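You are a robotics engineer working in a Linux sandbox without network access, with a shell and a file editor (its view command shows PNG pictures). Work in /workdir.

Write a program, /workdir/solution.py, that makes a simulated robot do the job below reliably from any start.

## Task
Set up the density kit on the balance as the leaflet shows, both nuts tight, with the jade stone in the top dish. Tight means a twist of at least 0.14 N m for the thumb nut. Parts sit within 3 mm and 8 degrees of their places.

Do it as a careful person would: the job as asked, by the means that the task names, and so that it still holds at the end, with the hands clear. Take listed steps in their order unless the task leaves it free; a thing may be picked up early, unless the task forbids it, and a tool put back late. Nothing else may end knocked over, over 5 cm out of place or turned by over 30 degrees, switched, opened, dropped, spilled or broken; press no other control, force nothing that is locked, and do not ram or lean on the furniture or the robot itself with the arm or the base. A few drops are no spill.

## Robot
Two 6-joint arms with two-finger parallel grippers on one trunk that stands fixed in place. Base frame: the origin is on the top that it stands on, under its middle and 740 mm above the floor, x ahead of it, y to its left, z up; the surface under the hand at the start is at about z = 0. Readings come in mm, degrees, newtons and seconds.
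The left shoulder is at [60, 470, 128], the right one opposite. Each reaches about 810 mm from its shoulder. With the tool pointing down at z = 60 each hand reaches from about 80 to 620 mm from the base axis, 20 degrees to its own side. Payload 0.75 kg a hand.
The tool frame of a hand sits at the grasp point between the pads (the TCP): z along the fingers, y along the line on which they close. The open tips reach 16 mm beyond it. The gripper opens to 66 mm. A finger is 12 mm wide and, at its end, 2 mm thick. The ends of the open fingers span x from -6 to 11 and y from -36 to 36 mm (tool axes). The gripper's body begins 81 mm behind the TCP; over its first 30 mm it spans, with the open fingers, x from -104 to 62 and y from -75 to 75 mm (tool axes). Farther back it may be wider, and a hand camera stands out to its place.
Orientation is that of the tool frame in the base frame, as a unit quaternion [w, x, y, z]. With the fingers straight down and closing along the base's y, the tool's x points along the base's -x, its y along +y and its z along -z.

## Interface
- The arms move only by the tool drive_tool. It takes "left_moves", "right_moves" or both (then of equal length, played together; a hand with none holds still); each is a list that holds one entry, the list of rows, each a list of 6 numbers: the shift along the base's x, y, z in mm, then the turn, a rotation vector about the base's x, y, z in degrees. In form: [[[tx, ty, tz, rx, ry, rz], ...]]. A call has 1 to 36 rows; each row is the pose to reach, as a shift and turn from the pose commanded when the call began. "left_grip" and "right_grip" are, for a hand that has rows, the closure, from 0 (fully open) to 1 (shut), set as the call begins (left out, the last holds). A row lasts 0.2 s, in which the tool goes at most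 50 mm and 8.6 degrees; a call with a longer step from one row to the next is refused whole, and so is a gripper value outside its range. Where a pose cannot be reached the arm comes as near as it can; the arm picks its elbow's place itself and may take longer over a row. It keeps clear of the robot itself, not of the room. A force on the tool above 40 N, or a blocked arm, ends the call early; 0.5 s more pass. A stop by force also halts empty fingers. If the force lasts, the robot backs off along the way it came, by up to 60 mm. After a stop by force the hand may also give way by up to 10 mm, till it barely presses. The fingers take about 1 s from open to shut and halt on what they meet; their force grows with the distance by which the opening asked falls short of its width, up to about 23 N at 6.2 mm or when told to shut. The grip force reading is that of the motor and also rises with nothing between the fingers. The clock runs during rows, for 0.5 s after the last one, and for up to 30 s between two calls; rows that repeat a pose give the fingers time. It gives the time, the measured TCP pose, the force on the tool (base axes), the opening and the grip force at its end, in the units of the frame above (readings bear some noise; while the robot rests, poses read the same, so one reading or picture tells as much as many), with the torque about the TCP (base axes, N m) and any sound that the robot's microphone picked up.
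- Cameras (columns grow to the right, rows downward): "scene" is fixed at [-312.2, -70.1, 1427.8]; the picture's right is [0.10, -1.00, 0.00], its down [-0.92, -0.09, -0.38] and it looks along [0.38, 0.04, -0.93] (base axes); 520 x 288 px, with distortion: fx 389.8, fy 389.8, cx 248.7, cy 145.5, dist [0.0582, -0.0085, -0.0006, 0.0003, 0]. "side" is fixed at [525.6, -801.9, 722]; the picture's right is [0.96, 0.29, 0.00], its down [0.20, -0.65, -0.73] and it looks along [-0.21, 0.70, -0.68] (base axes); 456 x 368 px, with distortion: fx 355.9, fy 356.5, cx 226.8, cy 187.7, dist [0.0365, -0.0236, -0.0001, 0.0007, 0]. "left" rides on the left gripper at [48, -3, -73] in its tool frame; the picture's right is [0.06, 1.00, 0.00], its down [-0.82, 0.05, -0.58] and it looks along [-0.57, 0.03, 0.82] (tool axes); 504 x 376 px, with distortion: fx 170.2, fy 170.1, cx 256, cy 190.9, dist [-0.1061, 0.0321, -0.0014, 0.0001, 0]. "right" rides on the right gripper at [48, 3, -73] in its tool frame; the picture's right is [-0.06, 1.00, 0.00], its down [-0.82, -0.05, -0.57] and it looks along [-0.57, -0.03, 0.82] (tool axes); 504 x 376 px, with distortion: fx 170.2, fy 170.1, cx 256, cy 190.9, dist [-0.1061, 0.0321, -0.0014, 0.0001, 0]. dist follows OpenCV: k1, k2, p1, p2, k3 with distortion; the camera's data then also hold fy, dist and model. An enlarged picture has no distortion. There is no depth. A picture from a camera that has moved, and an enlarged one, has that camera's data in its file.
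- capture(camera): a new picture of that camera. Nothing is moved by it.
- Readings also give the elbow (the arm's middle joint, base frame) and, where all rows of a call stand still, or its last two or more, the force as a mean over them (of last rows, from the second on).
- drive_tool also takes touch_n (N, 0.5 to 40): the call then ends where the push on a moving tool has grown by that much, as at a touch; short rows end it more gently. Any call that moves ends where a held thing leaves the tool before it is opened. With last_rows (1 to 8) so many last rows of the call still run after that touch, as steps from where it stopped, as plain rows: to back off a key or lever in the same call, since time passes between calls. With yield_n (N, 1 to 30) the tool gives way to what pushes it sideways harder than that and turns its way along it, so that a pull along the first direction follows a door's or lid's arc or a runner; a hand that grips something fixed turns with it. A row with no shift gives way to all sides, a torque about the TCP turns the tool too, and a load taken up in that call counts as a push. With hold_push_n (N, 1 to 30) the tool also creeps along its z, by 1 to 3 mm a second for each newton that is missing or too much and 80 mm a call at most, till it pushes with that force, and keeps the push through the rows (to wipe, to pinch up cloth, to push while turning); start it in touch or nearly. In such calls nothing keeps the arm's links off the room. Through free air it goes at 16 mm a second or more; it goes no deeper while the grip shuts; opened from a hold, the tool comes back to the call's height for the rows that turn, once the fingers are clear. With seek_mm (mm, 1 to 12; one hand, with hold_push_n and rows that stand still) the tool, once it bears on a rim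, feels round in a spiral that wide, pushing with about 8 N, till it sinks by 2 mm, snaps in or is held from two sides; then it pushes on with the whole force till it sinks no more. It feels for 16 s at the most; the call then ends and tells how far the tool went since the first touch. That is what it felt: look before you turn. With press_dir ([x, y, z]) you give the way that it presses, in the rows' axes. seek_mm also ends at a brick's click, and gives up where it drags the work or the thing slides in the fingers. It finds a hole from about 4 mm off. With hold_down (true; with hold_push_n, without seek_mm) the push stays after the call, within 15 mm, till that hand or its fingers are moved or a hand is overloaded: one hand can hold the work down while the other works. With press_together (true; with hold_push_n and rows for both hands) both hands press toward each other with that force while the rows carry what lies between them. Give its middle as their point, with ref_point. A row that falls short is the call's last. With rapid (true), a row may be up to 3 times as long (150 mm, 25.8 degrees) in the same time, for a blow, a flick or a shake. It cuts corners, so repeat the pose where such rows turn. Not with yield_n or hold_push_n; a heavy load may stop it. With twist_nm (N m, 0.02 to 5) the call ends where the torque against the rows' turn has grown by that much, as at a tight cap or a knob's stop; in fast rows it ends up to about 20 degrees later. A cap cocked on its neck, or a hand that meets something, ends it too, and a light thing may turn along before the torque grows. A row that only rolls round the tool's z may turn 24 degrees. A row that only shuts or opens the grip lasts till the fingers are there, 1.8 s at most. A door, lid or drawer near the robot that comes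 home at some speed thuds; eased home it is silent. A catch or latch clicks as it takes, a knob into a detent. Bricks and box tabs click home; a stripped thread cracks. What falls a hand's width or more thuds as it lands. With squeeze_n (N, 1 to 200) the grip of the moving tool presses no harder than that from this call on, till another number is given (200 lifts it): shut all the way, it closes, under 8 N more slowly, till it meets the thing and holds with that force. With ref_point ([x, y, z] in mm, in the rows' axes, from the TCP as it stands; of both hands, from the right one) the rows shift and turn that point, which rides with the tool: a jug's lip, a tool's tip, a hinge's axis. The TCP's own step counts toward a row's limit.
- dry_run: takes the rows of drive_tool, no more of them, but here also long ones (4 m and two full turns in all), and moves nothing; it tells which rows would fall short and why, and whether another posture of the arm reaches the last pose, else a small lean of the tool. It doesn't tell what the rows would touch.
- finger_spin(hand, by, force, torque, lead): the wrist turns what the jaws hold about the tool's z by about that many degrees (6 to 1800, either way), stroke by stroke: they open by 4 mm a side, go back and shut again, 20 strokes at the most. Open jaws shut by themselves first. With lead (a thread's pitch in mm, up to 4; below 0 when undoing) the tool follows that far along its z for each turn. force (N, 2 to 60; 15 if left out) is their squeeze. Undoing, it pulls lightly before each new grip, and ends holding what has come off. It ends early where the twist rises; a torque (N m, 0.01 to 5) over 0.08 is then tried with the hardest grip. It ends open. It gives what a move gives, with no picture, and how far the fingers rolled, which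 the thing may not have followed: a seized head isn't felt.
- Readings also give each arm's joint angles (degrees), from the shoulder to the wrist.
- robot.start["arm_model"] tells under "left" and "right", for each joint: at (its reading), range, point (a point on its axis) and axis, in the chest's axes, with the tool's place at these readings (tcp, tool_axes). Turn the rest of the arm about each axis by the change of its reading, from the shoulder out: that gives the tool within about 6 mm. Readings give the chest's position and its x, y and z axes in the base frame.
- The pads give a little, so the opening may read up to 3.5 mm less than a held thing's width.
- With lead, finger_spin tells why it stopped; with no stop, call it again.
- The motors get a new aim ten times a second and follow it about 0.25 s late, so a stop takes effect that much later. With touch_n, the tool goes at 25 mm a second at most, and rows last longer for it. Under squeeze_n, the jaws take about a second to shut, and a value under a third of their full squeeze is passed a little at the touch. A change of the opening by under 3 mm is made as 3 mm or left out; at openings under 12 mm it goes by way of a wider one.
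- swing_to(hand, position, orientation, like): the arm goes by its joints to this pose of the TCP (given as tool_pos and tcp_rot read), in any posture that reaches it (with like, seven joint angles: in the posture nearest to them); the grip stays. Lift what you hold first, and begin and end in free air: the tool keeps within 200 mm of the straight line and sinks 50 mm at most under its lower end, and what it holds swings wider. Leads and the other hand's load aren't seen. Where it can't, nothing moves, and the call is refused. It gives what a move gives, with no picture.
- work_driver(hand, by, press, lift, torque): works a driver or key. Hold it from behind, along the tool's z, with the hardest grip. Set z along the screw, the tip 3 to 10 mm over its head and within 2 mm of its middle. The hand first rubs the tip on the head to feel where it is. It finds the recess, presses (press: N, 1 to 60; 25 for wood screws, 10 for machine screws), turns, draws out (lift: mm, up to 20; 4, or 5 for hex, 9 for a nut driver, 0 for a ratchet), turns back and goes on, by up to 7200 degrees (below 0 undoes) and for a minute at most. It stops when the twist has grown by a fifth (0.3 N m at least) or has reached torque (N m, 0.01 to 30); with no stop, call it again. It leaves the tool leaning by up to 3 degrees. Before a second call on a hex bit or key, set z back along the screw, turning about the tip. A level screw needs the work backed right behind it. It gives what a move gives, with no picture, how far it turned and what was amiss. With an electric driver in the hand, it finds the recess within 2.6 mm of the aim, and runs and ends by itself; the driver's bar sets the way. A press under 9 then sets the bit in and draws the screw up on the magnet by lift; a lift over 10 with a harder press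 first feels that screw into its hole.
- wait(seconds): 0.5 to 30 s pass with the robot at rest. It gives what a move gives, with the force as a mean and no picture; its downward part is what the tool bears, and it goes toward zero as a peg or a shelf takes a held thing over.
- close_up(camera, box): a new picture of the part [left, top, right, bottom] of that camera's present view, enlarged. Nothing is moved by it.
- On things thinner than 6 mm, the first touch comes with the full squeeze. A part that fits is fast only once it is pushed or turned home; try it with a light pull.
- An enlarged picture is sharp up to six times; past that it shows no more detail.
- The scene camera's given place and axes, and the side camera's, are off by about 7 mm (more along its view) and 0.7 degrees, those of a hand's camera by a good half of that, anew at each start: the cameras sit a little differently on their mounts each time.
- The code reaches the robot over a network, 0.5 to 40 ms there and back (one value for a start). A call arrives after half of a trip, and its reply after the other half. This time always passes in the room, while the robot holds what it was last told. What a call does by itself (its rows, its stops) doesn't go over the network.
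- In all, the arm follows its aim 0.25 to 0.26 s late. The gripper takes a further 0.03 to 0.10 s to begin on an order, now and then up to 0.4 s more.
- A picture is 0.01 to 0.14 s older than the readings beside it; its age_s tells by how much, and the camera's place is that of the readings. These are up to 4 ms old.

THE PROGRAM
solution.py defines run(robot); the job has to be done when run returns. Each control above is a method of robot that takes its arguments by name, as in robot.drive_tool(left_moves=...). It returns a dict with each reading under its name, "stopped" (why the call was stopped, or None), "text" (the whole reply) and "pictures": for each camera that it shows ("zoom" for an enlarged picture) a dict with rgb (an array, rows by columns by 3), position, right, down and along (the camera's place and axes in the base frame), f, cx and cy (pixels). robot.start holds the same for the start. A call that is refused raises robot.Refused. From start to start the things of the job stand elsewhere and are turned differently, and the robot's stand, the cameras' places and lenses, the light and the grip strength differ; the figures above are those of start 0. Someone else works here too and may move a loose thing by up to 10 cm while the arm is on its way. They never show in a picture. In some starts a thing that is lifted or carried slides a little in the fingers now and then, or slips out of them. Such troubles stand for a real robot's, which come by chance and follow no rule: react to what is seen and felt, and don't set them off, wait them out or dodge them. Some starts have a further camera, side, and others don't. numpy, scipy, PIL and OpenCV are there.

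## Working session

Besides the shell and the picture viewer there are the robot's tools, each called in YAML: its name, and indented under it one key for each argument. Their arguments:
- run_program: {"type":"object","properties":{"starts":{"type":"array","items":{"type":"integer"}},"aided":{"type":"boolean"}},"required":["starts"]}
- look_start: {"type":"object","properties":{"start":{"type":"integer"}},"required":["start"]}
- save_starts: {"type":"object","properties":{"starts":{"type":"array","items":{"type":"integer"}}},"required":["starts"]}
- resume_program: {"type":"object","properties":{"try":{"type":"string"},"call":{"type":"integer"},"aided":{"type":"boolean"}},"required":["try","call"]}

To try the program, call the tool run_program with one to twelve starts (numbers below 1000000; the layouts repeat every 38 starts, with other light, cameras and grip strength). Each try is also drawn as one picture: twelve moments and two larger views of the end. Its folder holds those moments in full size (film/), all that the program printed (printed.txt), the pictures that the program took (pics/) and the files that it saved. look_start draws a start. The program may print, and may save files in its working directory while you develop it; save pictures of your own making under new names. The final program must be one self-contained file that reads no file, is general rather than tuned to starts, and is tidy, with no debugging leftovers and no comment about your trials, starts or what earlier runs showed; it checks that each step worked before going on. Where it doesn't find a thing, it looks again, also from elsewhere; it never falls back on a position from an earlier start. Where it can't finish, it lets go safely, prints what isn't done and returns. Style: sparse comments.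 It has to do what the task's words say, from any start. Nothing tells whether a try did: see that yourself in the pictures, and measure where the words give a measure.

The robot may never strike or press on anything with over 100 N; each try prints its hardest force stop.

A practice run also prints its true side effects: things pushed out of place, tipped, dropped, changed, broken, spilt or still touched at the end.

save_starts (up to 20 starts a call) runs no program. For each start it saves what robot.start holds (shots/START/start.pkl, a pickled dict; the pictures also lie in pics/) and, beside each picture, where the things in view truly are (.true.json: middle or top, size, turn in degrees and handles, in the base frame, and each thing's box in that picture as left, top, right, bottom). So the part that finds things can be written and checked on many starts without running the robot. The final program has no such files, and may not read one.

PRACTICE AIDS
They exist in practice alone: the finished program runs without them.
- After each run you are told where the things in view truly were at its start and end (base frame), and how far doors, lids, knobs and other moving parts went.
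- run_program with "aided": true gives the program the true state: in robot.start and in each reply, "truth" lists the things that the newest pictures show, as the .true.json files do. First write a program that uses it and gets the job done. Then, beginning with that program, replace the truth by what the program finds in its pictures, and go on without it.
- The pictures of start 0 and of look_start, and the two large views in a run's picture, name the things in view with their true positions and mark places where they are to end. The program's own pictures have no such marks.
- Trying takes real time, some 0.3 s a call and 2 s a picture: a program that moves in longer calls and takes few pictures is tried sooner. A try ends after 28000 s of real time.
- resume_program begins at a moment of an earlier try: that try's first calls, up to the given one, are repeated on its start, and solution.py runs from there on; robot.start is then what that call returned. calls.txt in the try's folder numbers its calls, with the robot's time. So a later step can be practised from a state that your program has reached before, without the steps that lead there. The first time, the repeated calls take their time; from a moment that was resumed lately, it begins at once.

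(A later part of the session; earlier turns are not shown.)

```bash
cd /workdir; cat src/a_kin.py src/b_vision.py
```

```text
from types import SimpleNamespace

import cv2
import numpy as np
from scipy.spatial import ConvexHull
from scipy.spatial.transform import Rotation

# ---------------------------------------------------------------- poses (4x4, mm and degrees)
UP = np.array([0.0, 0.0, 1.0])


def unit(v):
    v = np.asarray(v, float)
    return v / np.maximum(np.linalg.norm(v, axis=-1, keepdims=True), 1e-12)


def norm(v):
    return float(np.linalg.norm(v))


def wrap(a, period=360.0):
    return (a + period / 2) % period - period / 2


def pose(p=(0, 0, 0), R=None):
    T = np.eye(4)
    T[:3, 3] = p
    if R is not None:
        T[:3, :3] = R
    return T


def shift(x=0.0, y=0.0, z=0.0):
    return pose((x, y, z))


def raised(T, height):
    return shift(z=height) @ T


def turn(v):
    return pose(R=cv2.Rodrigues(np.radians(np.asarray(v, float)))[0])


def _axis_turn(a, i, j):
    c, s = np.cos(np.radians(a)), np.sin(np.radians(a))
    T = np.eye(4)
    T[i, i] = T[j, j] = c
    T[j, i], T[i, j] = s, -s
    return T


def rx(a):
    return _axis_turn(a, 1, 2)


def ry(a):
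    return _axis_turn(a, 2, 0)


def rz(a):
    return _axis_turn(a, 0, 1)


def inv(T):
    return pose(-T[:3, :3].T @ T[:3, 3], T[:3, :3].T)


def apply(T, P):
    return np.asarray(P, float) @ T[:3, :3].T + T[:3, 3]


def rotvec(T):
    return Rotation.from_matrix(T[:3, :3]).as_rotvec(degrees=True)


def diff(A, B):
    """Shift and turn, in the outer frame, that take pose B to pose A."""
    return np.r_[A[:3, 3] - B[:3, 3], rotvec(A[:3, :3] @ B[:3, :3].T)]


def moved(T, d):
    return pose(T[:3, 3] + d[:3], turn(d[3:])[:3, :3] @ T[:3, :3])


def yaw_of(T):
    return float(np.degrees(np.arctan2(T[1, 0] - T[0, 1], T[0, 0] + T[1, 1])))


def angle(a, b):
    return float(np.degrees(np.arccos(np.clip(unit(a) @ unit(b), -1, 1))))


def from_quat(p, q):
    return pose(p, Rotation.from_quat([q[1], q[2], q[3], q[0]]).as_matrix())


def to_quat(T):
    x, y, z, w = Rotation.from_matrix(T[:3, :3]).as_quat()
    return [float(w), float(x), float(y), float(z)]


# ---------------------------------------------------------------- the arms' geometry
UPPER, FORE, HAND = (59.55, 0, 300.0), 300.0, 199.7
Q_LOW = np.array([-175, -104, 2, -175, -105, -175.0])
Q_HIGH = np.array([175, 70, 178, 175, 126, 175.0])


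def chain(base, q):
    """Frames of the six joints and of the TCP."""
    out, T = [], pose(base)
    for step in (rz(q[0]), ry(q[1]), pose(UPPER) @ ry(q[2]), shift(z=FORE) @ rz(q[3]), ry(q[4]), rz(q[5]),
                 shift(z=HAND)):
        T = T @ step
        out.append(T)
    return out


def fk(base, q):
    return chain(base, q)[-1]


def jacobian(base, q):
    """TCP shift (mm) and turn (degrees) for one degree of each joint."""
    F = chain(base, q)
    axes = np.array([F[j][:3, k] for j, k in enumerate((2, 1, 1, 2, 1, 2))])
    arms = F[6][:3, 3] - np.array([f[:3, 3] for f in F[:6]])
    return np.vstack([np.radians(np.cross(axes, arms)).T, axes.T])


def ik(base, T, near=None):
    """Elbow-up joint angles for a TCP pose, or None out of reach."""
    w = T[:3, 3] - HAND * T[:3, 2] - base
    up, r, d = np.hypot(UPPER[0], UPPER[2]), np.hypot(w[0], w[1]), norm(w)
    if not 60 < d < up + FORE - 0.2:
        return None
    inner = np.degrees(np.arccos((up * up + d * d - FORE * FORE) / (2 * up * d)))
    bend = 180 - np.degrees(np.arccos((up * up + FORE * FORE - d * d) / (2 * up * FORE)))
    crook = np.degrees(np.arctan2(UPPER[0], UPPER[2]))
    q1 = np.degrees(np.arctan2(w[1], w[0]))
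    q2 = np.degrees(np.arctan2(r, w[2])) - inner - crook
    q3 = bend + crook
    M = (rz(q1) @ ry(q2 + q3))[:3, :3].T @ T[:3, :3]
    q5 = np.degrees(np.arccos(np.clip(M[2, 2], -1, 1)))
    q4 = np.degrees(np.arctan2(M[1, 2], M[0, 2]))
    q6 = np.degrees(np.arctan2(M[2, 1], -M[2, 0]))
    q = np.array([q1, q2, q3, q4, q5, q6])
    if near is not None:
        if near[4] < 0:
            q[3:] = q4 + 180, -q5, q6 + 180
        q[[3, 5]] = near[[3, 5]] + wrap(q[[3, 5]] - near[[3, 5]])
    return q


# ---------------------------------------------------------------- solid models
class Shape:
    """Edges to match in pictures, and convex solids that hide things and take up room."""

    def __init__(self, clear=False):
        self.rows, self.cones, self.solids, self.corners, self.count_edges = [], [], [], [], 0
        self.clear, self._edges, self._skin = clear, None, None

    def count(self, length):
        return max(3, int(round(length / 0.8)))

    def _add(self, P, D, A, B, ds, w):
        n = len(P)
        cols = [np.broadcast_to(np.asarray(c, float), (n, 3)) for c in (P, D, A, B)]
        self.rows.append(np.hstack(cols + [np.full((n, 3), (ds, w, self.count_edges))]))
        self.count_edges += 1

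    def line(self, a, b, n1, n2=None, w=1.0):
        a, b = np.asarray(a, float), np.asarray(b, float)
        n = self.count(norm(b - a))
        P = a + np.outer((np.arange(n) + 0.5) / n, b - a)
        self._add(P, unit(b - a), n1, n1 if n2 is None else n2, norm(b - a) / n, w)

    def loop(self, corners, normal=UP, w=1.0):
        for a, b in zip(corners, np.roll(corners, -1, axis=0)):
            self.line(a, b, normal, w=w)

    def circle(self, T, r, z, n1=(0, 1), n2=None, w=1.0, arc=(0, 360)):
        """A circle round T's z; the faces' normals are given as (outward, upward)."""
        span = np.radians(arc[1] - arc[0])
        n = max(self.count(span * r), int(span * 6))
        a = np.radians(arc[0]) + span * (np.arange(n) + 0.5) / n
        R = T[:3, :3]
        out = np.c_[np.cos(a), np.sin(a)] @ R[:, :2].T
        A, B = (m[0] * out + m[1] * R[:, 2] for m in (n1, n1 if n2 is None else n2))
        self._add(T[:3, 3] + r * out + z * R[:, 2], np.cross(R[:, 2], out), A, B, span * r / n, w)

    def lathe(self, profile, T=np.eye(4), w=1.0, skip=()):
        """A turned body; the profile of (radius, height) runs up the outside and in over the top."""
        p = np.asarray(profile, float)
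        d = unit(np.diff(p, axis=0))
        N = np.c_[d[:, 1], -d[:, 0]]
        bore, floor = p[p[:, 1] == p[:, 1].max()][-1, 0], p[-1, 1]
        for i, (r, z) in enumerate(p):
            if r > 0 and i not in skip:
                self.circle(T, r, z, N[max(i - 1, 0)], N[min(i, len(N) - 1)], w)
        for (r0, z0), (r1, z1) in zip(p[:-1], p[1:]):
            if z1 - z0 > 0.05:
                if z1 - z0 > 1.6:
                    self.cones.append((T, r0, z0, r1, z1, w, self.count(z1 - z0)))
                for low, high, hole in ((z0, min(z1, floor), 0), (max(z0, floor), z1, bore)):
                    if high > low:
                        self.rod(min(r0, r1), low, high, T, hole)

    def rod(self, r, z0, z1, T=np.eye(4), bore=0.0):
        self.solids.append(('rod', inv(T), r, z0, z1, bore))
        a = np.linspace(0, 2 * np.pi, 4 + min(int(1.3 * r), 28), endpoint=False)
        for k, (x, y) in enumerate(r * np.c_[np.cos(a), np.sin(a)]):
            self._trace(*apply(T, [(x, y, z0), (x, y, z1)]), 12 if k % 3 == 0 else 1e4)

    def _trace(self, a, b, gap):
        self.corners.append(np.linspace(a, b, 2 + int(norm(b - a) / gap)))

    def hull(self, points, w=1.0, solid=True, keep=None):
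        """A convex body. keep(a, b) picks the edges that show."""
        P = np.asarray(points, float)
        H = ConvexHull(P)
        if solid:
            self.solids.append(('hull', np.unique(H.equations.round(6), axis=0), P))
        found = []
        for i, near in enumerate(H.neighbors):
            for j in near[near > i]:
                if H.equations[i, :3] @ H.equations[j, :3] < 0.999:
                    found.append((*sorted(set(H.simplices[i]) & set(H.simplices[j])), i, j))
        for a, b, i, j in sorted(found):
            if solid:
                self._trace(P[a], P[b], max(5.0, norm(P[a] - P[b]) / 30))
            if w and (keep is None or keep(P[a], P[b])):
                self.line(P[a], P[b], H.equations[i, :3], H.equations[j, :3], w)

    def box(self, xs, ys, zs, **more):
        self.hull([(x, y, z) for x in xs for y in ys for z in zs], **more)

    def edges(self, eye):
        """Rows of point, tangent, two face normals, spacing, weight and edge number, as seen from eye."""
        if self._edges is None:
            self._edges = np.vstack(self.rows) if self.rows else np.zeros((0, 15))
        out = [self._edges]
        for k, (T, r0, z0, r1, z1, w, n) in enumerate(self.cones):
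            e = apply(inv(T), eye)
            reach = r0 + (r1 - r0) * (e[2] - z0) / (z1 - z0)
            half = np.arccos(np.clip(reach / max(np.hypot(e[0], e[1]), 1e-6), -1, 1))
            for s in (0, 1):
                a = np.arctan2(e[1], e[0]) + (2 * s - 1) * half
                A, B = apply(T, [[r * np.cos(a), r * np.sin(a), z] for r, z in ((r0, z0), (r1, z1))])
                P = A + np.outer((np.arange(n) + 0.5) / n, B - A)
                v = unit(eye - P)
                tail = (norm(B - A) / n, w * (0.2 < half < 2.9), self.count_edges + 2 * k + s)
                out.append(np.hstack([P, np.tile(unit(B - A), (n, 1)), v, -v, np.tile(tail, (n, 1))]))
        return np.vstack(out)

    def hides(self, P, eye, inset=0.12):
        """Whether the sight lines from the points to the eye pass through a solid."""
        hit = np.zeros(len(P), bool)
        V = eye - P
        low, high = self.skin()[1:]
        to = (low + high) / 2 - P
        t = np.clip((to * V).sum(1) / (V * V).sum(1), 0, 1)
        if self.clear or not (np.linalg.norm(to - t[:, None] * V, axis=1) < norm(high - low) / 2).any():
            return hit
        with np.errstate(divide='ignore', invalid='ignore'):
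            for s in self.solids:
                if s[0] == 'hull':
                    rate = V @ s[1][:, :3].T
                    t = -(P @ s[1][:, :3].T + s[1][:, 3] + inset) / np.where(rate == 0, 1e-12, rate)
                    lo = np.where(rate < 0, t, 0).max(1)
                    hi = np.where(rate >= 0, t, 1).min(1)
                else:
                    p, v = apply(s[1], P), V @ s[1][:3, :3].T + 1e-9
                    a, b = (v[:, :2] ** 2).sum(1), (p[:, :2] * v[:, :2]).sum(1)
                    root = np.sqrt(b * b - a * ((p[:, :2] ** 2).sum(1) - (s[2] - inset) ** 2))
                    t0, t1 = (s[3] + inset - p[:, 2]) / v[:, 2], (s[4] - inset - p[:, 2]) / v[:, 2]
                    lo = np.maximum((-b - root) / a, np.minimum(t0, t1))
                    hi = np.minimum((-b + root) / a, np.maximum(t0, t1))
                    if s[5]:
                        wide = [np.hypot(*(p + t[:, None] * v)[:, :2].T) for t in (np.maximum(lo, 0), np.minimum(hi, 1))]
                        hi = np.where(np.maximum(*wide) < s[5] + abs(inset), lo, hi)
                hit |= np.maximum(lo, 0) < np.minimum(hi, 1)
        return hit

    def skin(self):
        """Points along the solids' edges, and the corners of the box round them."""
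        if self._skin is None:
            P = np.unique(np.vstack(self.corners).round(2), axis=0)
            self._skin = P, P.min(0), P.max(0)
        return self._skin

    def distance(self, P, limit):
        """About how near the points come to the solids, up to the limit."""
        low, high = self.skin()[1:]
        P = P[((P > low - limit) & (P < high + limit)).all(1)]
        if not len(P):
            return limit
        d = np.full(len(P), float(limit))
        for s in self.solids:
            if s[0] == 'hull':
                d = np.minimum(d, (P @ s[1][:, :3].T + s[1][:, 3]).max(1))
            else:
                p = apply(s[1], P)
                r = np.hypot(p[:, 0], p[:, 1])
                side = np.maximum(r - s[2], s[5] - r) if s[5] else r - s[2]
                end = np.maximum(s[3] - p[:, 2], p[:, 2] - s[4])
                d = np.minimum(d, np.where((side > 0) & (end > 0), np.hypot(side, end), np.maximum(side, end)))
        return float(d.min())


def gap(a, A, b, B, limit):
    """The room between the shapes a and b at the poses A and B, up to the limit."""
    (Pa, a0, a1), (Pb, b0, b1) = a.skin(), b.skin()
    if norm(apply(A, (a0 + a1) / 2) - apply(B, (b0 + b1) / 2)) > (norm(a1 - a0) + norm(b1 - b0)) / 2 + limit:
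        return limit
    T = inv(B) @ A
    return min(b.distance(apply(T, Pa), limit), a.distance(apply(inv(T), Pb), limit))


# ---------------------------------------------------------------- pictures
class Picture:
    def __init__(self, data):
        self.rgb = np.ascontiguousarray(data['rgb'])
        self.h, self.w = self.rgb.shape[:2]
        self.f = np.array([data['f'], data.get('fy', data['f'])])
        self.c = np.array([data['cx'], data['cy']])
        self.dist = np.array(data.get('dist', np.zeros(5)), float)
        U, _, Vt = np.linalg.svd(np.c_[data['right'], data['down'], data['along']])
        self.given = pose(data['position'], U @ Vt)
        # The square root evens out the grain between light and dark parts.
        self.img = cv2.GaussianBlur(np.sqrt(self.rgb.astype(np.float32) + 12) * 22, (0, 0), 0.6)
        self.grain = max(0.25, float(np.median(np.abs(np.diff(self.img[::3], axis=1)))))
        self.claimed, self._slopes = np.zeros((self.h, self.w), np.float32), {}

    def claim(self, o):
        """Marks the outline's edges as explained, so that other things do not latch onto them."""
        ends = np.round(16 * np.stack([o.u - 3 * o.t, o.u + 3 * o.t], 1)).astype(np.int32)
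        cv2.polylines(self.claimed, list(ends), False, 1.0, 2, shift=4)

    def project(self, P):
        """Pixels of points given in the camera's frame."""
        z = np.maximum(P[..., 2], 1e-3)
        x, y = np.clip(P[..., 0] / z, -9, 9), np.clip(P[..., 1] / z, -9, 9)
        if self.dist.any():
            k1, k2, p1, p2, k3 = self.dist
            r2 = np.minimum(x * x + y * y, 5.0 if k2 >= 0 else 1.5)
            g = 1 + r2 * (k1 + r2 * (k2 + r2 * k3))
            x, y = x * g + 2 * p1 * x * y + p2 * (r2 + 2 * x * x), y * g + p1 * (r2 + 2 * y * y) + 2 * p2 * x * y
        return np.stack([x, y], -1) * self.f + self.c

    def inside(self, u, margin=3):
        return ((u > margin) & (u < np.array([self.w, self.h]) - 1 - margin)).all(-1)

    def pick(self, img, u):
        flat = np.asarray(u, np.float32).reshape(u.shape[0], -1, 2)
        return cv2.remap(img, flat, None, cv2.INTER_LINEAR, borderMode=cv2.BORDER_REPLICATE)

    def slopes(self, blur):
        """How surely an edge runs through each pixel, for normals in 12 directions."""
        if blur not in self._slopes:
            g = cv2.GaussianBlur(self.img, (0, 0), 0.9)
            gx, gy = (cv2.Sobel(g, cv2.CV_32F, i, 1 - i, ksize=3) / 8 for i in (1, 0))
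            xx, xy, yy = (cv2.GaussianBlur(m.mean(2), (0, 0), 0.8) for m in (gx * gx, gx * gy, gy * gy))
            total = xx + yy + (0.7 * self.grain) ** 2
            maps = []
            for a in np.radians(np.arange(12) * 30.0):
                m = np.maximum((xx - yy) * np.cos(a) + 2 * xy * np.sin(a), 0) / total
                m = m * m * (0.5 + 0.5 * total / (total + 9))
                if blur:
                    m = cv2.GaussianBlur(cv2.dilate(m, np.ones((2 * blur + 1,) * 2, np.uint8)), (0, 0), 0.6 * blur)
                maps.append(m - 0.5 * cv2.blur(m, (25 + 8 * blur,) * 2))
            self._slopes[blur] = np.array(maps)
        return self._slopes[blur]


def outline(pic, shape, T, others=(), spacing=4.0):
    """Visible edge points of a shape whose pose in the camera's frame is T; others are (shape, pose)."""
    eye = inv(T)[:3, 3]
    E = shape.edges(eye)
    v = unit(eye - E[:, :3])
    f1, f2 = (v * E[:, 6:9]).sum(1), (v * E[:, 9:12]).sum(1)
    P = apply(T, E[:, :3])
    u = pic.project(P)
    t = (pic.project(apply(T, E[:, :3] + 0.05 * E[:, 3:6])) - u) / 0.05
    speed = np.linalg.norm(t, axis=1)
    ok = (np.maximum(f1, f2) > 0.03) & (P[:, 2] > 15) & pic.inside(u) & (E[:, 13] > 0)
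    run = np.cumsum(speed * E[:, 12] * ok) / spacing
    i = np.flatnonzero(ok & (np.diff(np.floor(run), prepend=-1) > 0))
    i = i[~shape.hides(E[i, :3], eye)]
    for other, S in others:
        if len(i):
            i = i[~other.hides(apply(inv(S), P[i]), inv(S)[:3, 3], -0.6)]
    t = unit(t[i])
    weight = E[i, 13] * np.where(np.minimum(f1, f2)[i] < 0, 1.0, 0.7)
    return SimpleNamespace(index=i, X=E[i, :3], u=u[i], t=t, n=np.c_[-t[:, 1], t[:, 0]], w=weight,
                           edge=E[i, 14].astype(int), scale=pic.f[0] / P[i, 2])


def edges_near(pic, o, reach, most=5):
    """For each outline point: offsets and strengths of the picture's edges along its normal."""
    d = np.arange(-reach - 1.5, reach + 1.51, 0.5)
    along = np.array([-2.0, -1.0, 0.0, 1.0, 2.0])
    u = (o.u[:, None, None] + d[:, None, None] * o.n[:, None, None] + along[:, None] * o.t[:, None, None])
    strip = pic.pick(pic.img, u).reshape(len(o.u), len(d), len(along), 3).mean(2)
    g = np.sqrt(((strip[:, 3:] + strip[:, 2:-1] - strip[:, 1:-2] - strip[:, :-3]) ** 2).mean(2)) / 2
    left, mid, right = g[:, :-2], g[:, 1:-1], g[:, 2:]
    peak = np.where((mid > left) & (mid >= right), mid, 0)
    at = d[2:-3] + 0.25 + 0.25 * (right - left) / np.maximum(2 * mid - left - right, 1e-6)
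    top = np.argsort(-peak, axis=1)[:, :most]
    at, peak = np.take_along_axis(at, top, 1), np.take_along_axis(peak, top, 1)
    sure = peak ** 3 / (peak ** 3 + (1.3 * pic.grain) ** 3)
    sure = sure * (0.45 + 0.55 * peak / (peak + 6))
    at = np.where(peak > 0, at, 0)
    u = o.u[:, None] + at[..., None] * o.n[:, None]
    return at, sure * pic.inside(u, 1) * (1 - 0.7 * pic.pick(pic.claimed, u))


def twist(x):
    return pose(x[:3], turn(x[3:])[:3, :3])


def untwist(T):
    return np.r_[T[:3, 3], rotvec(T)]


def pixel_rates(pic, T, o):
    """Shift of the outline along its normals for a small twist of the shape in its own frame."""
    P = apply(T, o.X)
    G = np.stack([((pic.project(P + 0.01 * T[:3, k]) - o.u) * o.n).sum(1) for k in range(3)], 1) / 0.01
    return np.hstack([G, np.radians(np.cross(o.X, G))])


def solve_edges(J, at, sure, w, info, mean, spreads):
    """Annealed robust fit of the parameters x, so that J x meets the edges; info and mean are the prior."""
    x = np.zeros(J.shape[1])
    for s in spreads:
        p = sure * np.exp(-0.5 * ((at - (J @ x)[:, None]) / s) ** 2)
        total = p.sum(1)
        target = (p * at).sum(1) / np.maximum(total, 1e-9)
        weight = w * total / (total + 0.25) / (s * s + 0.3)
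        H = J.T @ (J * weight[:, None])
        x = np.linalg.solve(H + info, J.T @ (weight * target) + info @ mean)
    return x, H, total, target


def group_outline(pic, group, T, others, spacing=4.0):
    """The outline of several (shape, pose) that move as one, in the group's frame."""
    placed = [(s, T @ L) for s, L in group]
    parts = []
    for k, (s, L) in enumerate(group):
        o = outline(pic, s, T @ L, placed[:k] + placed[k + 1:] + list(others), spacing)
        o.X, o.edge, o.part = apply(L, o.X), o.edge + 1000 * k, np.full(len(o.w), k)
        parts.append(vars(o))
    return SimpleNamespace(**{key: np.concatenate([p[key] for p in parts]) for key in parts[0]})


def candidates(pic, o, T, cov, keep=5, limit=12000):
    """Twists within the prior at which the outline lies best on edges."""
    if len(o.w) > 220:
        i = np.linspace(0, len(o.w) - 1, 220).astype(int)
        o = SimpleNamespace(**{k: v[i] for k, v in vars(o).items()})
    J, L = pixel_rates(pic, T, o), np.linalg.cholesky(cov + 1e-9 * np.eye(6))
    value, V = np.linalg.eigh(L.T @ J.T @ J @ L / len(J))
    px = np.sqrt(np.maximum(value, 1e-12))
    for blur in (0, 1, 2, 3, 5, 8):
        step = 1.0 + 0.9 * blur
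        half = np.round(2.8 * px / step).astype(int)
        if np.prod(2.0 * half + 1) < 2.5 * limit:
            break
    if not half.any():
        return [np.zeros(6)], blur
    half = np.minimum(half, 30)
    Z = np.stack(np.meshgrid(*[np.arange(-h, h + 1) * step / s for h, s in zip(half, px)]), -1).reshape(-1, 6)
    Z = Z[(Z ** 2).sum(1) < 11]
    x = Z @ (L @ V).T
    maps = pic.slopes(blur)
    way = np.round(np.degrees(np.arctan2(o.n[:, 1], o.n[:, 0])) / 15).astype(int) % 12
    score = np.empty(len(x))
    for a in range(0, len(x), 1500):
        R = T[:3, :3] @ Rotation.from_rotvec(x[a:a + 1500, 3:], degrees=True).as_matrix()
        P = o.X @ R.transpose(0, 2, 1) + apply(T, x[a:a + 1500, :3])[:, None]
        u = np.round(pic.project(P.astype(np.float32))).astype(int)
        got = maps[way, np.clip(u[..., 1], 0, pic.h - 1), np.clip(u[..., 0], 0, pic.w - 1)]
        score[a:a + 1500] = np.where(pic.inside(u, 1), got, 0.05) @ o.w / o.w.sum()
    score -= 0.003 * (Z ** 2).sum(1)
    out = []
    for _ in range(keep):
        b = int(score.argmax())
        if out and score[b] < 0.55 * top:
            break
        top = score[b] if not out else top
        out.append(x[b])
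        score[np.linalg.norm((Z - Z[b]) * px, axis=1) < 2.2 * step] = -9
    return out, blur


def refine(views, group, T0, info, x0, spread):
    """Fit the group's pose to the edges in views, each a (picture, camera's pose, hiding shapes)."""
    T = T0 @ twist(x0)
    for spreads in ([spread, spread, 0.7 * spread], [0.6 * spread + 0.3, 1.1, 0.9], [0.9, 0.7, 0.6, 0.6]):
        rows = []
        for pic, C, others in views:
            o = group_outline(pic, group, inv(C) @ T, [(s, inv(C) @ S) for s, S in others])
            if len(o.w) > 2:
                crowd = np.bincount(o.edge)[o.edge]
                rows.append((pixel_rates(pic, inv(C) @ T, o), *edges_near(pic, o, np.ceil(2.2 * spreads[0] + 1)),
                             o.w, 1 / (1 + crowd / 12)))
        if sum(len(r[0]) for r in rows) < 6:
            return None
        J, at, sure, w, share = (np.concatenate(c) for c in zip(*rows))
        x, H, total, target = solve_edges(J, at, sure, w * share, info, untwist(inv(T) @ T0), spreads)
        T = T @ twist(x)
    met = (sure * np.exp(-0.5 * ((at - (J @ x)[:, None]) / 0.75) ** 2)).max(1)
    off = untwist(inv(T0) @ T)
    return SimpleNamespace(T=T, H=H, score=float(met @ (w * share) / (w @ share)), count=len(w),
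                           odd=float(off @ info @ off))


def fit(views, group, T0, cov, keep=4):
    """Search the first view for the group near the pose T0, then refine in all."""
    pic, C, others = views[0]
    o = group_outline(pic, group, inv(C) @ T0, [(s, inv(C) @ S) for s, S in others])
    if len(o.w) < 8:
        return None
    starts, blur = candidates(pic, o, inv(C) @ T0, cov, keep)
    info = np.linalg.inv(cov + 1e-6 * np.eye(6))
    fits = [f for f in (refine(views, group, T0, info, x, 1.5 + 0.9 * blur) for x in starts) if f]
    return max(fits, key=lambda f: f.score - 0.004 * f.odd, default=None)


def adjoint(T):
    """Turns a twist in the frame T into the same motion in the outer frame."""
    R, (x, y, z) = T[:3, :3], np.radians(T[:3, 3])
    return np.block([[R, np.array([[0, -z, y], [z, 0, -x], [-y, x, 0]]) @ R], [np.zeros((3, 3)), R]])


def spread(*s):
    return np.diag(np.square(np.asarray(s, float)))
```

```bash
cd /workdir; cat src/c_models.py src/d_belief.py
```

```text
# ---------------------------------------------------------------- the kit (origins at the feet)
def turned(*profile, clear=False, **more):
    s = Shape(clear)
    s.lathe(profile, **more)
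    return s


def rectangle(x, y, z, a, b=None):
    return [(x + i * a, y + j * (b or a), z) for i, j in ((-1, -1), (1, -1), (1, 1), (-1, 1))]


def balance_shape():
    """The origin lies under the pin and the display faces -y."""
    s = Shape()
    knee, low = np.array([-74, 41.5]), np.array([-112, 19.6])
    s.hull([(x, y, z) for x in (-100, 100) for y, z in ((72, 3.8), (72, 41.5), knee, low, (-112, 3.8))])
    for y in (-58, 58):
        s.loop(rectangle(0, y, 41.5, 20.5, 4.6))
    s.lathe([(9, 41.5), (9, 52), (8, 53), (0, 53)])
    s.hull([p for a, z in ((6, 53), (6, 62.8), (4.8, 64)) for p in rectangle(0, 0, z, a)])
    d = unit(low - knee)
    s.loop([(x, *(knee + t * d)) for x, t in ((-90, 3.7), (90, 3.7), (90, 38.5), (-90, 38.5))], (0, d[1], -d[0]))
    return s


def frame_shape():
    s = Shape()
    for k in (-1, 1):
        s.box((k * 10.9, k * 92), (-8.8, 8.8), (0, 12), keep=lambda a, b: max(abs(a[0]), abs(b[0])) > 20)
        s.lathe([(5, 12), (5, 128.6), (4.6, 129), (2.4, 129), (2.4, 150.3), (1.7, 151), (0, 151)], shift(k * 50))
        s.lathe([(3.5, 12), (3.5, 22), (2.5, 23), (0, 23)], shift(k * 79.7))
        for z, n in ((0, (0, -1)), (12, (0, 1))):
            s.circle(rz(90 - 90 * k), 14, z, (1, 0), n, arc=(39, 141))
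    s.rod(14, 0, 12)
    s.loop(rectangle(0, 0, 12, 6.2))
    return s


def bridge_shape():
    s = Shape()
    s.box((-20, 20), (-54.3, 54.3), (34.2, 39), keep=lambda a, b: a[1] != b[1])
    for k in (-1, 1):
        s.box((-20, 20), (k * 54.3, k * 62), (0, 39), keep=lambda a, b: max(abs(a[1]), abs(b[1])) > 60 or min(a[2], b[2]) < 1)
        s.lathe([(8.8, 39), (8.8, 55), (0, 55)], shift(0, k * 43.1))
        s.loop(rectangle(0, k * 43.1, 55, 4.2))
    s.lathe([(31, 34.2), (31, 45), (28, 45), (27, 44), (27, 39)], skip=(4,))
    return s


def post_shape():
    s = Shape()
    s.box((-4, 4), (-4, 4), (0, 78), keep=lambda a, b: not (a[1] == b[1] == 4 and a[2] == b[2] == 78))
    s.box((-4, 4), (4, 21.1), (70, 78), keep=lambda a, b: a[1] != b[1])
    s.lathe([(5.6, 70), (5.6, 78), (3.3, 78), (3.3, 70)], shift(0, 25), skip=(3,))
    return s


def bar_shape():
    s = Shape()
    s.box((-64, 64), (-16, 16), (0, 10))
    for x, r in ((-50, 2.9), (0, 11.6), (50, 2.9)):
        s.circle(shift(x), r, 10)
    return s


def hanger_shape():
    s = turned((15, 102), (15, 111.5), (14.3, 112.2), (4, 112.2), (4, 118.2), (3.2, 119), (0, 119))
    s.lathe([(8.8, 0), (8.8, 7), (0, 7)])
    s.lathe([(1.4, 7), (1.4, 94), (0, 94)], skip=(0, 1))
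    return s


def holder_shape():
    s = Shape()
    s.box((-85, 85), (-30, 30), (0, 19.6))
    s.box((-30, 85), (18.5, 30), (19.6, 120.5))
    s.box((-30, 85), (-26, 30), (120.5, 128))
    s.loop(rectangle(-64.2, -10, 19.6, 4.4))
    return s


def leaflet_shape():
    """The origin lies under the middle of the lower edge and the sheet leans back along +y."""
    s = Shape()
    s.hull([(x, y, z) for x in (-210, 210) for y, z in ((0, 0), (170, 265), (193, 0))], w=0)
    s.loop([(-210, 0, 1), (210, 0, 1), (210, 170, 265), (-210, 170, 265)], unit((0, -265, 170)))
    return s


def gripper_shapes():
    body = Shape()
    for xs, y, zs in (((-27, 27), 75, (-115, -81)), ((-35, 32), 32, (-215, -115)), ((-106, -30), 24, (-135, -80)),
                      ((27, 66), 17, (-102, -62))):
        body.box(xs, (-y, y), zs, w=0)
    cuts = ((-1.5, 9.5, 2, 16.1), (-7, 12.5, 10, 0), (-22, 24, 40, -48), (-22, 24, 42, -81))
    fingers = {k: Shape() for k in (-1, 1)}
    for k, finger in fingers.items():
        finger.hull([(x, k * y, z) for x0, x1, thick, z in cuts for x in (x0, x1) for y in (0, thick)], w=0)
    return body, fingers


def fingertips_shape(width):
    """The fingers' edges that the hand's camera sees, in the tool's frame."""
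    s = Shape(clear=True)
    a, b = np.array([9.015, 0.132, 16.127]), np.array([-0.974, -0.142, 15.322])
    da, db = np.array([0.181, 0.496, -1]), np.array([-0.367, 0.103, -1])
    for k in (-1, 1):
        for ends in ((a + 0.06 * (b - a), b + 0.06 * (a - b)), (a + da / 2, a + 30 * da), (b + db / 2, b + 45 * db)):
            s.line(*((np.array(ends) + (0, width / 2, 0)) * (1, k, 1)), (1, 0, -1), (-1, 0, 1))
    s.rod(1, -1, 0)
    return s


def room_shapes():
    """The table, the left wall, the wall ahead, the camera mast and the arms' feet."""
    table, mast, feet = Shape(), Shape(), Shape()
    table.box((-300, 900), (-800, 800), (-50, 0), w=0)
    walls = Shape()
    walls.box((-300, 900), (600, 700), (0, 900), w=0)
    walls.box((730, 900), (-800, 600), (0, 900), w=0)
    mast.rod(50, 0, 60)
    mast.rod(32, 60, 800)
    for y in (-470, 470):
        feet.rod(108, 0, 25, shift(60, y))
        feet.rod(72, 25, 170, shift(60, y))
    return table, walls, mast, feet


def grasp(point, floor, azimuth, tilt):
    """The tool's pose with the point between its pads and its tips at the height floor or above.

    The tool points toward the azimuth as it tilts, with its camera on the low side."""
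    t = np.radians(abs(tilt))
    depth = np.clip((point[2] - floor - 5.5 * np.sin(t)) / np.cos(t), 2.6, 12)
    height = max(point[2], floor + 5.5 * np.sin(t) + depth * np.cos(t))
    return shift(point[0], point[1], height) @ rz(azimuth) @ ry(180 - tilt) @ shift(-4, 0, depth - 16)


TILTS = (-35, -20, -10, 0, 10, 20, 30, 40, 50)


def round_grips(width, height, floor, best=15, tilts=TILTS):
    return [(grasp((0, 0, height), floor, 0, t), width, ((t - best) / 35) ** 2) for t in tilts]


def frame_grips():
    return [(grasp((50, 0, 116), 0, a + skew, t), 10, ((t - 10) / 35) ** 2 + abs(skew) / 20)
            for a in (-90, 90) for skew in (-25, 0, 25) for t in TILTS[:-1]]


def bridge_grips():
    return [(grasp((0, -43, 37), 26, a, t), 40, ((t - 15) / 35) ** 2 + (a < 0)) for a in (90, -90) for t in TILTS]


def bar_grips():
    return [(grasp((x, 0, 5), 1.5, 0, t), 32, ((t - 15) / 35) ** 2 + abs(x + 20) / 40)
            for x in (-20, 0) for t in TILTS]


def post_grips():
    """By the head, to stand the post up."""
    return [(grasp((0, 0, 68), 0, a, t), 8, ((t - 20) / 35) ** 2 + 2 * (a < 0)) for a in (90, -90) for t in TILTS]


def lying_post_grips():
    """Across the shaft, to take it from the table."""
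    return [(shift(z=z) @ rz(side) @ ry(90) @ rz(flip) @ ry(-t) @ shift(-4, 0, -13.4 - abs(t) / 30), 8,
             abs(t) / 25 + abs(z - 24) / 20)
            for side in (0, 90, 180, 270) for flip in (0, 180) for t in (-25, 0, 15, 30) for z in (24, 44)]


def kind(shape, period, grips=()):
    """A period of 0 marks a round thing, else it is the turn after which the thing looks the same."""
    return SimpleNamespace(shape=shape, period=period, grips=list(grips))


KINDS = {
    'balance': kind(balance_shape(), 360),
    'holder': kind(holder_shape(), 360),
    'leaflet': kind(leaflet_shape(), 360),
    'collar': kind(turned((20, 0), (20, 9), (9.6, 9), (9.6, 0)), 0,
                   round_grips(40, 4.5, 1.5)),
    'frame': kind(frame_shape(), 180, frame_grips()),
    'weight': kind(turned((12, 0), (12, 12), (5, 12), (4, 11), (4, 0), skip=(4,)), 0,
                   round_grips(24, 6.5, 2)),
    'bridge': kind(bridge_shape(), 180, bridge_grips()),
    'beaker': kind(turned((26, 0), (26, 70), (24, 70), clear=True), 0, round_grips(52, 55, 0, 15, TILTS + (-5, 5, 15))),
    'post': kind(post_shape(), 360, post_grips()),
    'thermometer': kind(turned((2.3, 0), (2.3, 68), (4.9, 68), (4.9, 83.2), (4.1, 84), (0, 84), skip=(1,)), 0,
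                        round_grips(10, 77, 70.5, 25)),
    'bar': kind(bar_shape(), 180, bar_grips()),
    'nut': kind(turned((7, 0), (7, 4), (11, 4), (11, 12.4), (10.4, 13), (2.85, 13), (2.85, 0), skip=(6,)), 0,
                round_grips(22, 8.5, 2.5, 0, (-10, 0, 6, 12, 18, 24, 30, 37))),
    'hanger': kind(hanger_shape(), 0, round_grips(30, 107.5, 103.5, 25, TILTS + (58,))),
    'dish': kind(turned((9.8, 0), (9.8, 7), (15.8, 8), (17, 9.2), (17, 16.4), (16.4, 17), (15.5, 17), (14, 15.5),
                        (14, 12), skip=(8,)), 0, round_grips(34, 13, 6, 25, TILTS + (58,))),
    'jade': kind(turned((10.5, 0), (10.5, 6), (9.2, 10), (6, 12.9), (0, 14), skip=(1, 2, 3)), 0,
                 round_grips(21, 6, 3, 10)),
}
BODY, FINGERS = gripper_shapes()
ROOM = room_shapes()


# ---------------------------------------------------------------- what is known: one Kalman filter over a tree of poses
class Belief:
    def __init__(self):
        self.P, self.nodes = np.zeros((0, 0)), []

    def claim(self, cov):
        n = len(self.P)
        self.P = np.pad(self.P, (0, 6))
        self.P[n:, n:] = cov
        return slice(n, n + 6)

    def between(self, node, base):
        """How the state's errors twist the node, in its own frame, against the base."""
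        return adjoint(inv(node.pose)) @ (node.rates() - (base.rates() if base else 0))

    def doubt(self, node, base=None):
        J = self.between(node, base)
        return J @ self.P @ J.T

    def learn(self, J, H, pull):
        """Take in a measurement of J times the error, with the information H and the information vector pull."""
        PJ = self.P @ J.T
        K = PJ @ np.linalg.inv(np.eye(len(H)) + H @ J @ PJ)
        self.P -= K @ H @ PJ.T
        self.P = (self.P + self.P.T) / 2
        step = K @ pull
        for node in self.nodes:
            node.nudge(step)

    def pin(self, node, base, wanted, sigma):
        """Take in that the node stands at the pose wanted on the base."""
        H = np.linalg.inv(spread(*sigma))
        self.learn(self.between(node, base), H, H @ untwist(inv(node.on(base)) @ wanted))

    def rewrite(self, slot, J):
        A = np.eye(len(self.P))
        A[slot] = J
        self.P = A @ self.P @ A.T

    def blur(self, slot, cov, keep=1.0):
        self.P[slot] *= keep
        self.P[:, slot] *= keep
        self.P[slot, slot] += cov


class Node:
    def __init__(self, belief, parent, local, cov):
        self.belief, self.parent, self.local, self.slot = belief, parent, local, belief.claim(cov)
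        belief.nodes.append(self)

    @property
    def pose(self):
        return self.parent.pose @ self.local if self.parent else self.local

    def on(self, base):
        return inv(base.pose) @ self.pose if base else self.pose

    def rates(self):
        J = self.parent.rates() if self.parent else np.zeros((6, len(self.belief.P)))
        J[:, self.slot] += adjoint(self.pose)
        return J

    def nudge(self, step):
        self.local = self.local @ twist(step[self.slot])

    def hang_on(self, parent):
        self.belief.rewrite(self.slot, self.belief.between(self, parent))
        self.parent, self.local = parent, self.on(parent)

    def put(self, parent, local, cov):
        self.parent, self.local = parent, local
        self.belief.blur(self.slot, cov, 0.0)

    def loosen(self, cov):
        self.belief.blur(self.slot, cov)


class Thing(Node):
    def __init__(self, belief, name):
        super().__init__(belief, None, np.eye(4), np.eye(6))
        self.name, self.kind = name, KINDS[name]
        self.shape, self.found, self.done = self.kind.shape, False, False

    def turns(self):
        """The turns that leave it looking the same."""
        return [rz(a) for a in range(0, 360, self.kind.period or 15)]

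    def relabel(self, S):
        J = np.zeros((6, len(self.belief.P)))
        J[:, self.slot] = adjoint(inv(S))
        self.belief.rewrite(self.slot, J)
        self.local = self.local @ S

    def rides_on(self, node):
        return self.parent is node or isinstance(self.parent, Thing) and self.parent.rides_on(node)


class Hand:
    """The tool's true pose: the joints as read, with fixed offsets and some play that changes with the posture."""
    PLAY = spread(0.06, 0.12, 0.15, 0.15, 0.2, 0.12)

    def __init__(self, belief, base, q):
        self.belief, self.base, self.q = belief, base, q
        J = jacobian(base, q)[:3]
        self.slot = belief.claim(np.linalg.inv(np.eye(6) / 1.9 ** 2 + J.T @ J / 12 ** 2))
        self.play_slot = belief.claim(self.PLAY)
        self.offset, self.play = np.zeros(6), np.zeros(6)
        self.nudge(np.zeros(len(belief.P)))
        belief.nodes.append(self)

    @property
    def error(self):
        return self.offset + self.play

    def rates(self):
        J = np.zeros((6, len(self.belief.P)))
        J[:, self.slot] = J[:, self.play_slot] = adjoint(pose(self.pose[:3, 3])) @ jacobian(self.base, self.q + self.error)
        return J

    def nudge(self, step):
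        self.offset, self.play = self.offset + step[self.slot], self.play + step[self.play_slot]
        self.pose = fk(self.base, self.q + self.error)

    def read(self, q):
        keep = np.exp(-(norm(q - self.q) + 0.15) / 45)
        self.belief.blur(self.play_slot, (1 - keep * keep) * self.PLAY, keep)
        self.q, self.play = q, keep * self.play
        self.pose = fk(self.base, q + self.error)
```

```bash
cd /workdir; cat src/e_arm.py src/g_eyes.py
```

```text
# ---------------------------------------------------------------- driving the soft arms
class Trouble(Exception):
    pass


def gravity(base, q):
    """The torques (N m) that the arm's own weight puts on its joints."""
    F = chain(base, q)
    torque = np.zeros(6)
    for k, centre, mass in ((1, (30, 0, 210), 0.8), (2, (0, 0, 105), 0.32), (3, (0, 0, -50), 0.41),
                            (4, (0, 0, 45), 0.12), (5, (-12, 0, 100), 0.75)):
        for j in range(1, k + 1):
            (x, y, _), axis = apply(F[k], centre) - F[j][:3, 3], F[j][:3, (2, 1, 1, 2, 1, 2)[j]]
            torque[j] += 0.00981 * mass * (x * axis[1] - y * axis[0])
    return torque


class Lag:
    """How far each joint's aim has to lead it, learnt from every free move.

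    Each joint has a constant, a sag, friction, friction under load and a passing drift. The last six numbers tell how
    far the pose that the robot holds as commanded lies off the one reckoned here."""
    DRIFT = np.array([0.09, 0.1, 0.13, 0.1, 0.12, 0.1])

    def __init__(self, base):
        self.base = base
        self.x = np.r_[0.05, 0, 0.17, 0, 0, 0, -0.186, 0.64, 0.072, 0, -0.05, -0.06, 0.125, 0.08, 0,
                       0, -0.4, 0.1, 0, 0, -0.05, -0.55, 0.18, 0, 0, 0, 0, 0.11, 0, 0, 0, 0, 4, 0, -0.7, 0]
        sags = 0, 0.025, 0.025, 0.15, 0.2, 0
        self.P = spread(*np.ravel([(0.05, s, 0.08, s / 2, d) for s, d in zip(sags, self.DRIFT)]), 3, 3, 4, 0.6, 0.7, 0.3)

    def terms(self, q, way):
        H, K = np.zeros((6, 36)), np.linalg.pinv(jacobian(self.base, q), 1e-3)
        for j, load in enumerate(gravity(self.base, q)):
            H[j, 5 * j:5 * j + 5] = 1, load, way[j], way[j] * abs(load), 1
        H[:, 30:] = -np.c_[K[:, :3], K[:, 3:] @ fk(self.base, q)[:3, :3]]
        return H

    def lead(self, q, way):
        return self.terms(q, way) @ self.x

    def fade(self, index, keep, sigma):
        self.x[index] *= keep
        self.P[index] *= keep
        self.P[:, index] *= keep
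        self.P[index, index] += np.square(sigma)

    def learn(self, q, way, seen):
        self.fade(np.arange(4, 30, 5), 0.7, 0.71 * self.DRIFT)
        self.fade(np.arange(0, 30, 5), 0.99, 0.012)
        for h, lag in zip(self.terms(q, way)[way != 0], seen[way != 0]):
            doubt = h @ self.P @ h + 0.11 ** 2
            doubt = max(doubt, (lag - h @ self.x) ** 2 / 9)
            gain = self.P @ h / doubt
            self.x += gain * (lag - h @ self.x)
            self.P -= np.outer(gain, h @ self.P)

    def restart(self):
        self.fade(np.arange(30, 36), 0, (1.5, 1.5, 2, 0.3, 0.3, 0.3))


class Arm:
    def __init__(self, robot, belief, side):
        self.robot, self.side, self.sign = robot, side, 1 if side == 'left' else -1
        self.base = np.array([60, 470 * self.sign, 128.0])
        self.reply, self.width = robot.start, robot.start[side + '_grip_width']
        self.aim = self.read_pose(robot.start)
        self.hand = Hand(belief, self.base, ik(self.base, self.aim))
        self.lag, self.held = Lag(self.base), None
        self.wide = Picture(robot.start['pictures'][side])
        self.camera = Node(belief, self.hand, inv(self.aim) @ self.wide.given, spread(3, 3, 6, 0.4, 0.4, 0.4))

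    def read_pose(self, reply):
        return from_quat(reply[self.side + '_tool_pos'], reply[self.side + '_tcp_rot'])

    @property
    def q(self):
        """The joints' true angles, as far as they are known."""
        return self.hand.q + self.hand.error

    def take(self, reply):
        if self.side + '_tool_pos' not in reply:
            return
        self.reply, self.width = reply, reply[self.side + '_grip_width']
        coarse = np.array(reply[self.side + '_joint angles'])[[0, 1, 3, 4, 5, 6]]
        coarse[[0, 3, 5]] *= -self.sign
        q = ik(self.base, self.read_pose(reply), coarse)
        self.hand.read(coarse if q is None else q)

    @property
    def twist(self):
        """The torque (N m) with which the held thing resists a clockwise turn about the vertical."""
        z = self.hand.pose[:3, 2]
        return float(z @ self.reply[self.side + '_torque'] / z[2])

    def joints(self, T):
        return ik(self.base, T, self.q)

    def aim_for(self, q, way):
        read = q - self.hand.error
        read = read + self.lag.lead(read, way)
        read[2] = max(read[2], 17)
        return fk(self.base, np.clip(read, Q_LOW, Q_HIGH))

    def send(self, aims, **options):
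        """Play the commanded poses, in as few calls as the tool allows; gives the reason for a stop."""
        aims = list(aims)
        for _ in range(40):
            rows, last = [], np.zeros(6)
            while aims and len(rows) < 36 and norm(last[3:]) < 140:
                row = diff(aims[0], self.aim)
                share = max(norm(row[:3] - last[:3]) / 48, norm(row[3:] - last[3:]) / 8.3)
                if share > 1:
                    row = last + (row - last) / np.ceil(share)
                else:
                    aims.pop(0)
                rows.append(row)
                last = row
            reply = self.robot.drive_tool(**{self.side + '_moves': [np.round(rows, 4).tolist()]}, **options)
            self.aim = moved(self.aim, last)
            self.take(reply)
            if reply['stopped']:
                self.aim = self.read_pose(reply)
                self.lag.restart()
                return reply['stopped']
            if not aims:
                break
        return None

    def follow(self, path, pace=1.0, free=True, rest=2, **options):
        """Run through the true joint angles of the path, leading each joint by its lag."""
        path = np.array([self.q] + list(path))
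        poses = [fk(self.base, q) for q in path]
        steps = [diff(b, a) for a, b in zip(poses, poses[1:])]
        length = np.r_[0, np.cumsum([max(norm(d[:3]) / 36, norm(d[3:]) / 7.2, np.abs(dq).max() / 7.2, 1e-6) / pace
                                     for d, dq in zip(steps, np.diff(path, axis=0))])]
        n = max(1, int(np.ceil(length[-1] + min(length[-1], 2.5) - 0.3)))
        speed = np.minimum(np.minimum(np.arange(n) + 1.0, 0.7 * (n - np.arange(n))), 3)
        at = np.r_[0, np.cumsum(speed)] / speed.sum() * length[-1]
        points = np.array([np.interp(at, length, column) for column in path.T]).T
        idle = np.ptp(path, axis=0) < 0.04
        aims, way = [], np.zeros(6)
        for before, q in zip(points, points[1:]):
            way = np.where(idle, 0, np.where(np.abs(q - before) > 0.002, np.sign(q - before), way))
            if not aims:
                aims.append(self.aim_for(before, 0.6 * way))
            aims.append(self.aim_for(q, way))
        return self.arrive(aims + aims[-1:] * rest, way * (np.abs(path[-1] - path[0]) > 0.3) * free, **options)

    def arrive(self, aims, way, **options):
        stopped = self.send(aims, **options)
        q = self.hand.q
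        if way.any() and not stopped:
            self.lag.learn(q, way, ik(self.base, self.aim, q) - q)
        return stopped

    def hop(self, T, rise, free=True):
        """Up and down again onto the pose T, so that each joint comes in from the same side every time."""
        high, low = self.line(raised(T, rise))[-1], self.line(T)[-1]
        way = np.where(low - high < -0.05, -1.0, 1.0)
        back = high - way * np.maximum(np.array([0.3, 0, 0, 0.5, 0.3, 0.5]) - np.abs(low - high), 0)
        down = [self.aim_for(high + share * (low - high), way) for share in (0, 0, 0.35, 0.65, 0.87, 1, 1)]
        return self.arrive([self.aim_for(back, -way)] * 3 + down, way * free)

    def line(self, T, start=None):
        """Joint angles along the straight way of the tool to the pose T."""
        start = self.hand.pose if start is None else start
        d = diff(T, start)
        n = int(max(norm(d[:3]) / 12, norm(d[3:]) / 5)) + 1
        path = [self.joints(moved(start, d * (i + 1) / n)) for i in range(n)]
        if any(q is None for q in path):
            raise Trouble('the %s arm does not reach that far' % self.side)
        return path

    def relax(self):
        """Take the push off whatever the tool bears on."""
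        self.send([self.aim_for(self.q, np.zeros(6))] * 2)

    def grip(self, width, **options):
        self.send([self.aim], **{self.side + '_grip': float(np.clip(1 - width / 66, 0, 1))}, **options)

    def gripper(self, T=None, width=None):
        T, half = self.hand.pose if T is None else T, (self.width if width is None else width) / 2
        return [(BODY, T)] + [(FINGERS[k], T @ shift(y=k * half)) for k in (-1, 1)]


# ---------------------------------------------------------------- seeing
GOOD_FIT = 0.4


class Eyes:
    def __init__(self, robot, belief, arms, things):
        self.robot, self.belief, self.arms, self.things = robot, belief, arms, things
        self.hands = [arm.hand for arm in arms]
        self.wide = Picture(robot.start['pictures']['scene'])
        self.camera, self.side = Node(belief, None, self.wide.given, spread(7, 7, 14, 0.7, 0.7, 0.7)), 'scene'

    def picture(self, owner, points=None):
        """A picture from the camera of an arm or of the scene, enlarged round the points if they are given."""
        wide, box = owner.wide, None
        if points is not None:
            size = np.array([wide.w, wide.h], float)
            u = np.clip(wide.project(apply(inv(owner.camera.pose), points)), 0, size)
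            share = max(((u.max(0) - u.min(0) + 8) / size).max(), 1 / 6)
            corner = np.clip((u.max(0) + u.min(0) - share * size) / 2, 0, (1 - share) * size)
            box = np.r_[corner, corner + share * size].tolist() if share < 0.8 else None
        reply = self.robot.close_up(camera=owner.side, box=box) if box else self.robot.capture(camera=owner.side)
        if owner in self.arms:
            owner.take(reply)
        return Picture(reply['pictures']['zoom' if box else owner.side])

    def screens(self, owner, skip=()):
        """What may stand in the camera's way. A held thing may seem to dip into what it bears on."""
        give = 2.5 * any(t.parent in self.hands for t in skip)
        out = [(t.shape, raised(t.pose, -give)) for t in self.things if t.found and t not in skip]
        for arm in self.arms:
            out += arm.gripper()[arm is owner:]
        return out

    def measure(self, node, group, pic, owner, screens, wider=0):
        cov = 2 * self.belief.doubt(node, owner.camera) + spread(0.3, 0.3, 0.3, 0.2, 0.2, 0.2) + wider
        found = fit([(pic, owner.camera.pose, screens)], group, node.pose, cov)
        if found:
            found.pull = (found.H + np.linalg.inv(cov)) @ untwist(inv(node.pose) @ found.T)
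        return found

    def accept(self, node, found, owner):
        """Take in a fit, trusting it no further than the shapes are right."""
        to_eye = inv(node.pose) @ owner.camera.pose[:, 3]
        model = spread(0.05, 0.05, 0.05, 0.06, 0.06, 0.06)
        model[:3, :3] += 0.003 ** 2 * np.outer(to_eye[:3], to_eye[:3])
        cap = np.linalg.inv(np.eye(6) + found.H @ model)
        self.belief.learn(self.belief.between(node, owner.camera), cap @ found.H, cap @ found.pull)

    def catch_up(self, thing, pic, owner, wider):
        """Follow the thing, with all that rides on it, if it fits clearly better elsewhere within the range wider."""
        members = [thing] + [t for t in self.things if t.found and t.rides_on(thing)]
        group, screens = [(t.shape, t.on(thing)) for t in members], self.screens(owner, members)
        near, far = (self.measure(thing, group, pic, owner, screens, w) for w in (0, wider))
        if far and far.count > 25 and far.score > max(GOOD_FIT, near.score + 0.04 if near and near.odd < 25 else 0):
            thing.loosen(wider)
            far.H = far.H / 2
            far.pull = far.pull / 2
            self.accept(thing, far, owner)

    def match(self, thing, pic, owner, wider=None):
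        """Fit the thing in the picture: True, False, or None where too little of it shows."""
        if wider is not None:
            self.catch_up(thing, pic, owner, wider)
        found = self.measure(thing, [(thing.shape, np.eye(4))], pic, owner, self.screens(owner, [thing]))
        if found is None or found.count < 14:
            return None
        if found.score < GOOD_FIT or found.odd > 25:
            return False
        self.accept(thing, found, owner)
        C = inv(owner.camera.pose)
        still = [(t.shape, C @ t.pose) for t in self.things if t.found and t is not thing and t.parent not in self.hands]
        pic.claim(outline(pic, thing.shape, C @ found.T, still))
        return True

    def calibrate(self, arm):
        """Find the camera's place on the hand from the fingers in its picture."""
        found = self.measure(arm.hand, [(fingertips_shape(arm.width), np.eye(4))], self.picture(arm), arm, [])
        if found and found.score > 0.5:
            self.accept(arm.hand, found, arm)
            return True
        return False
```

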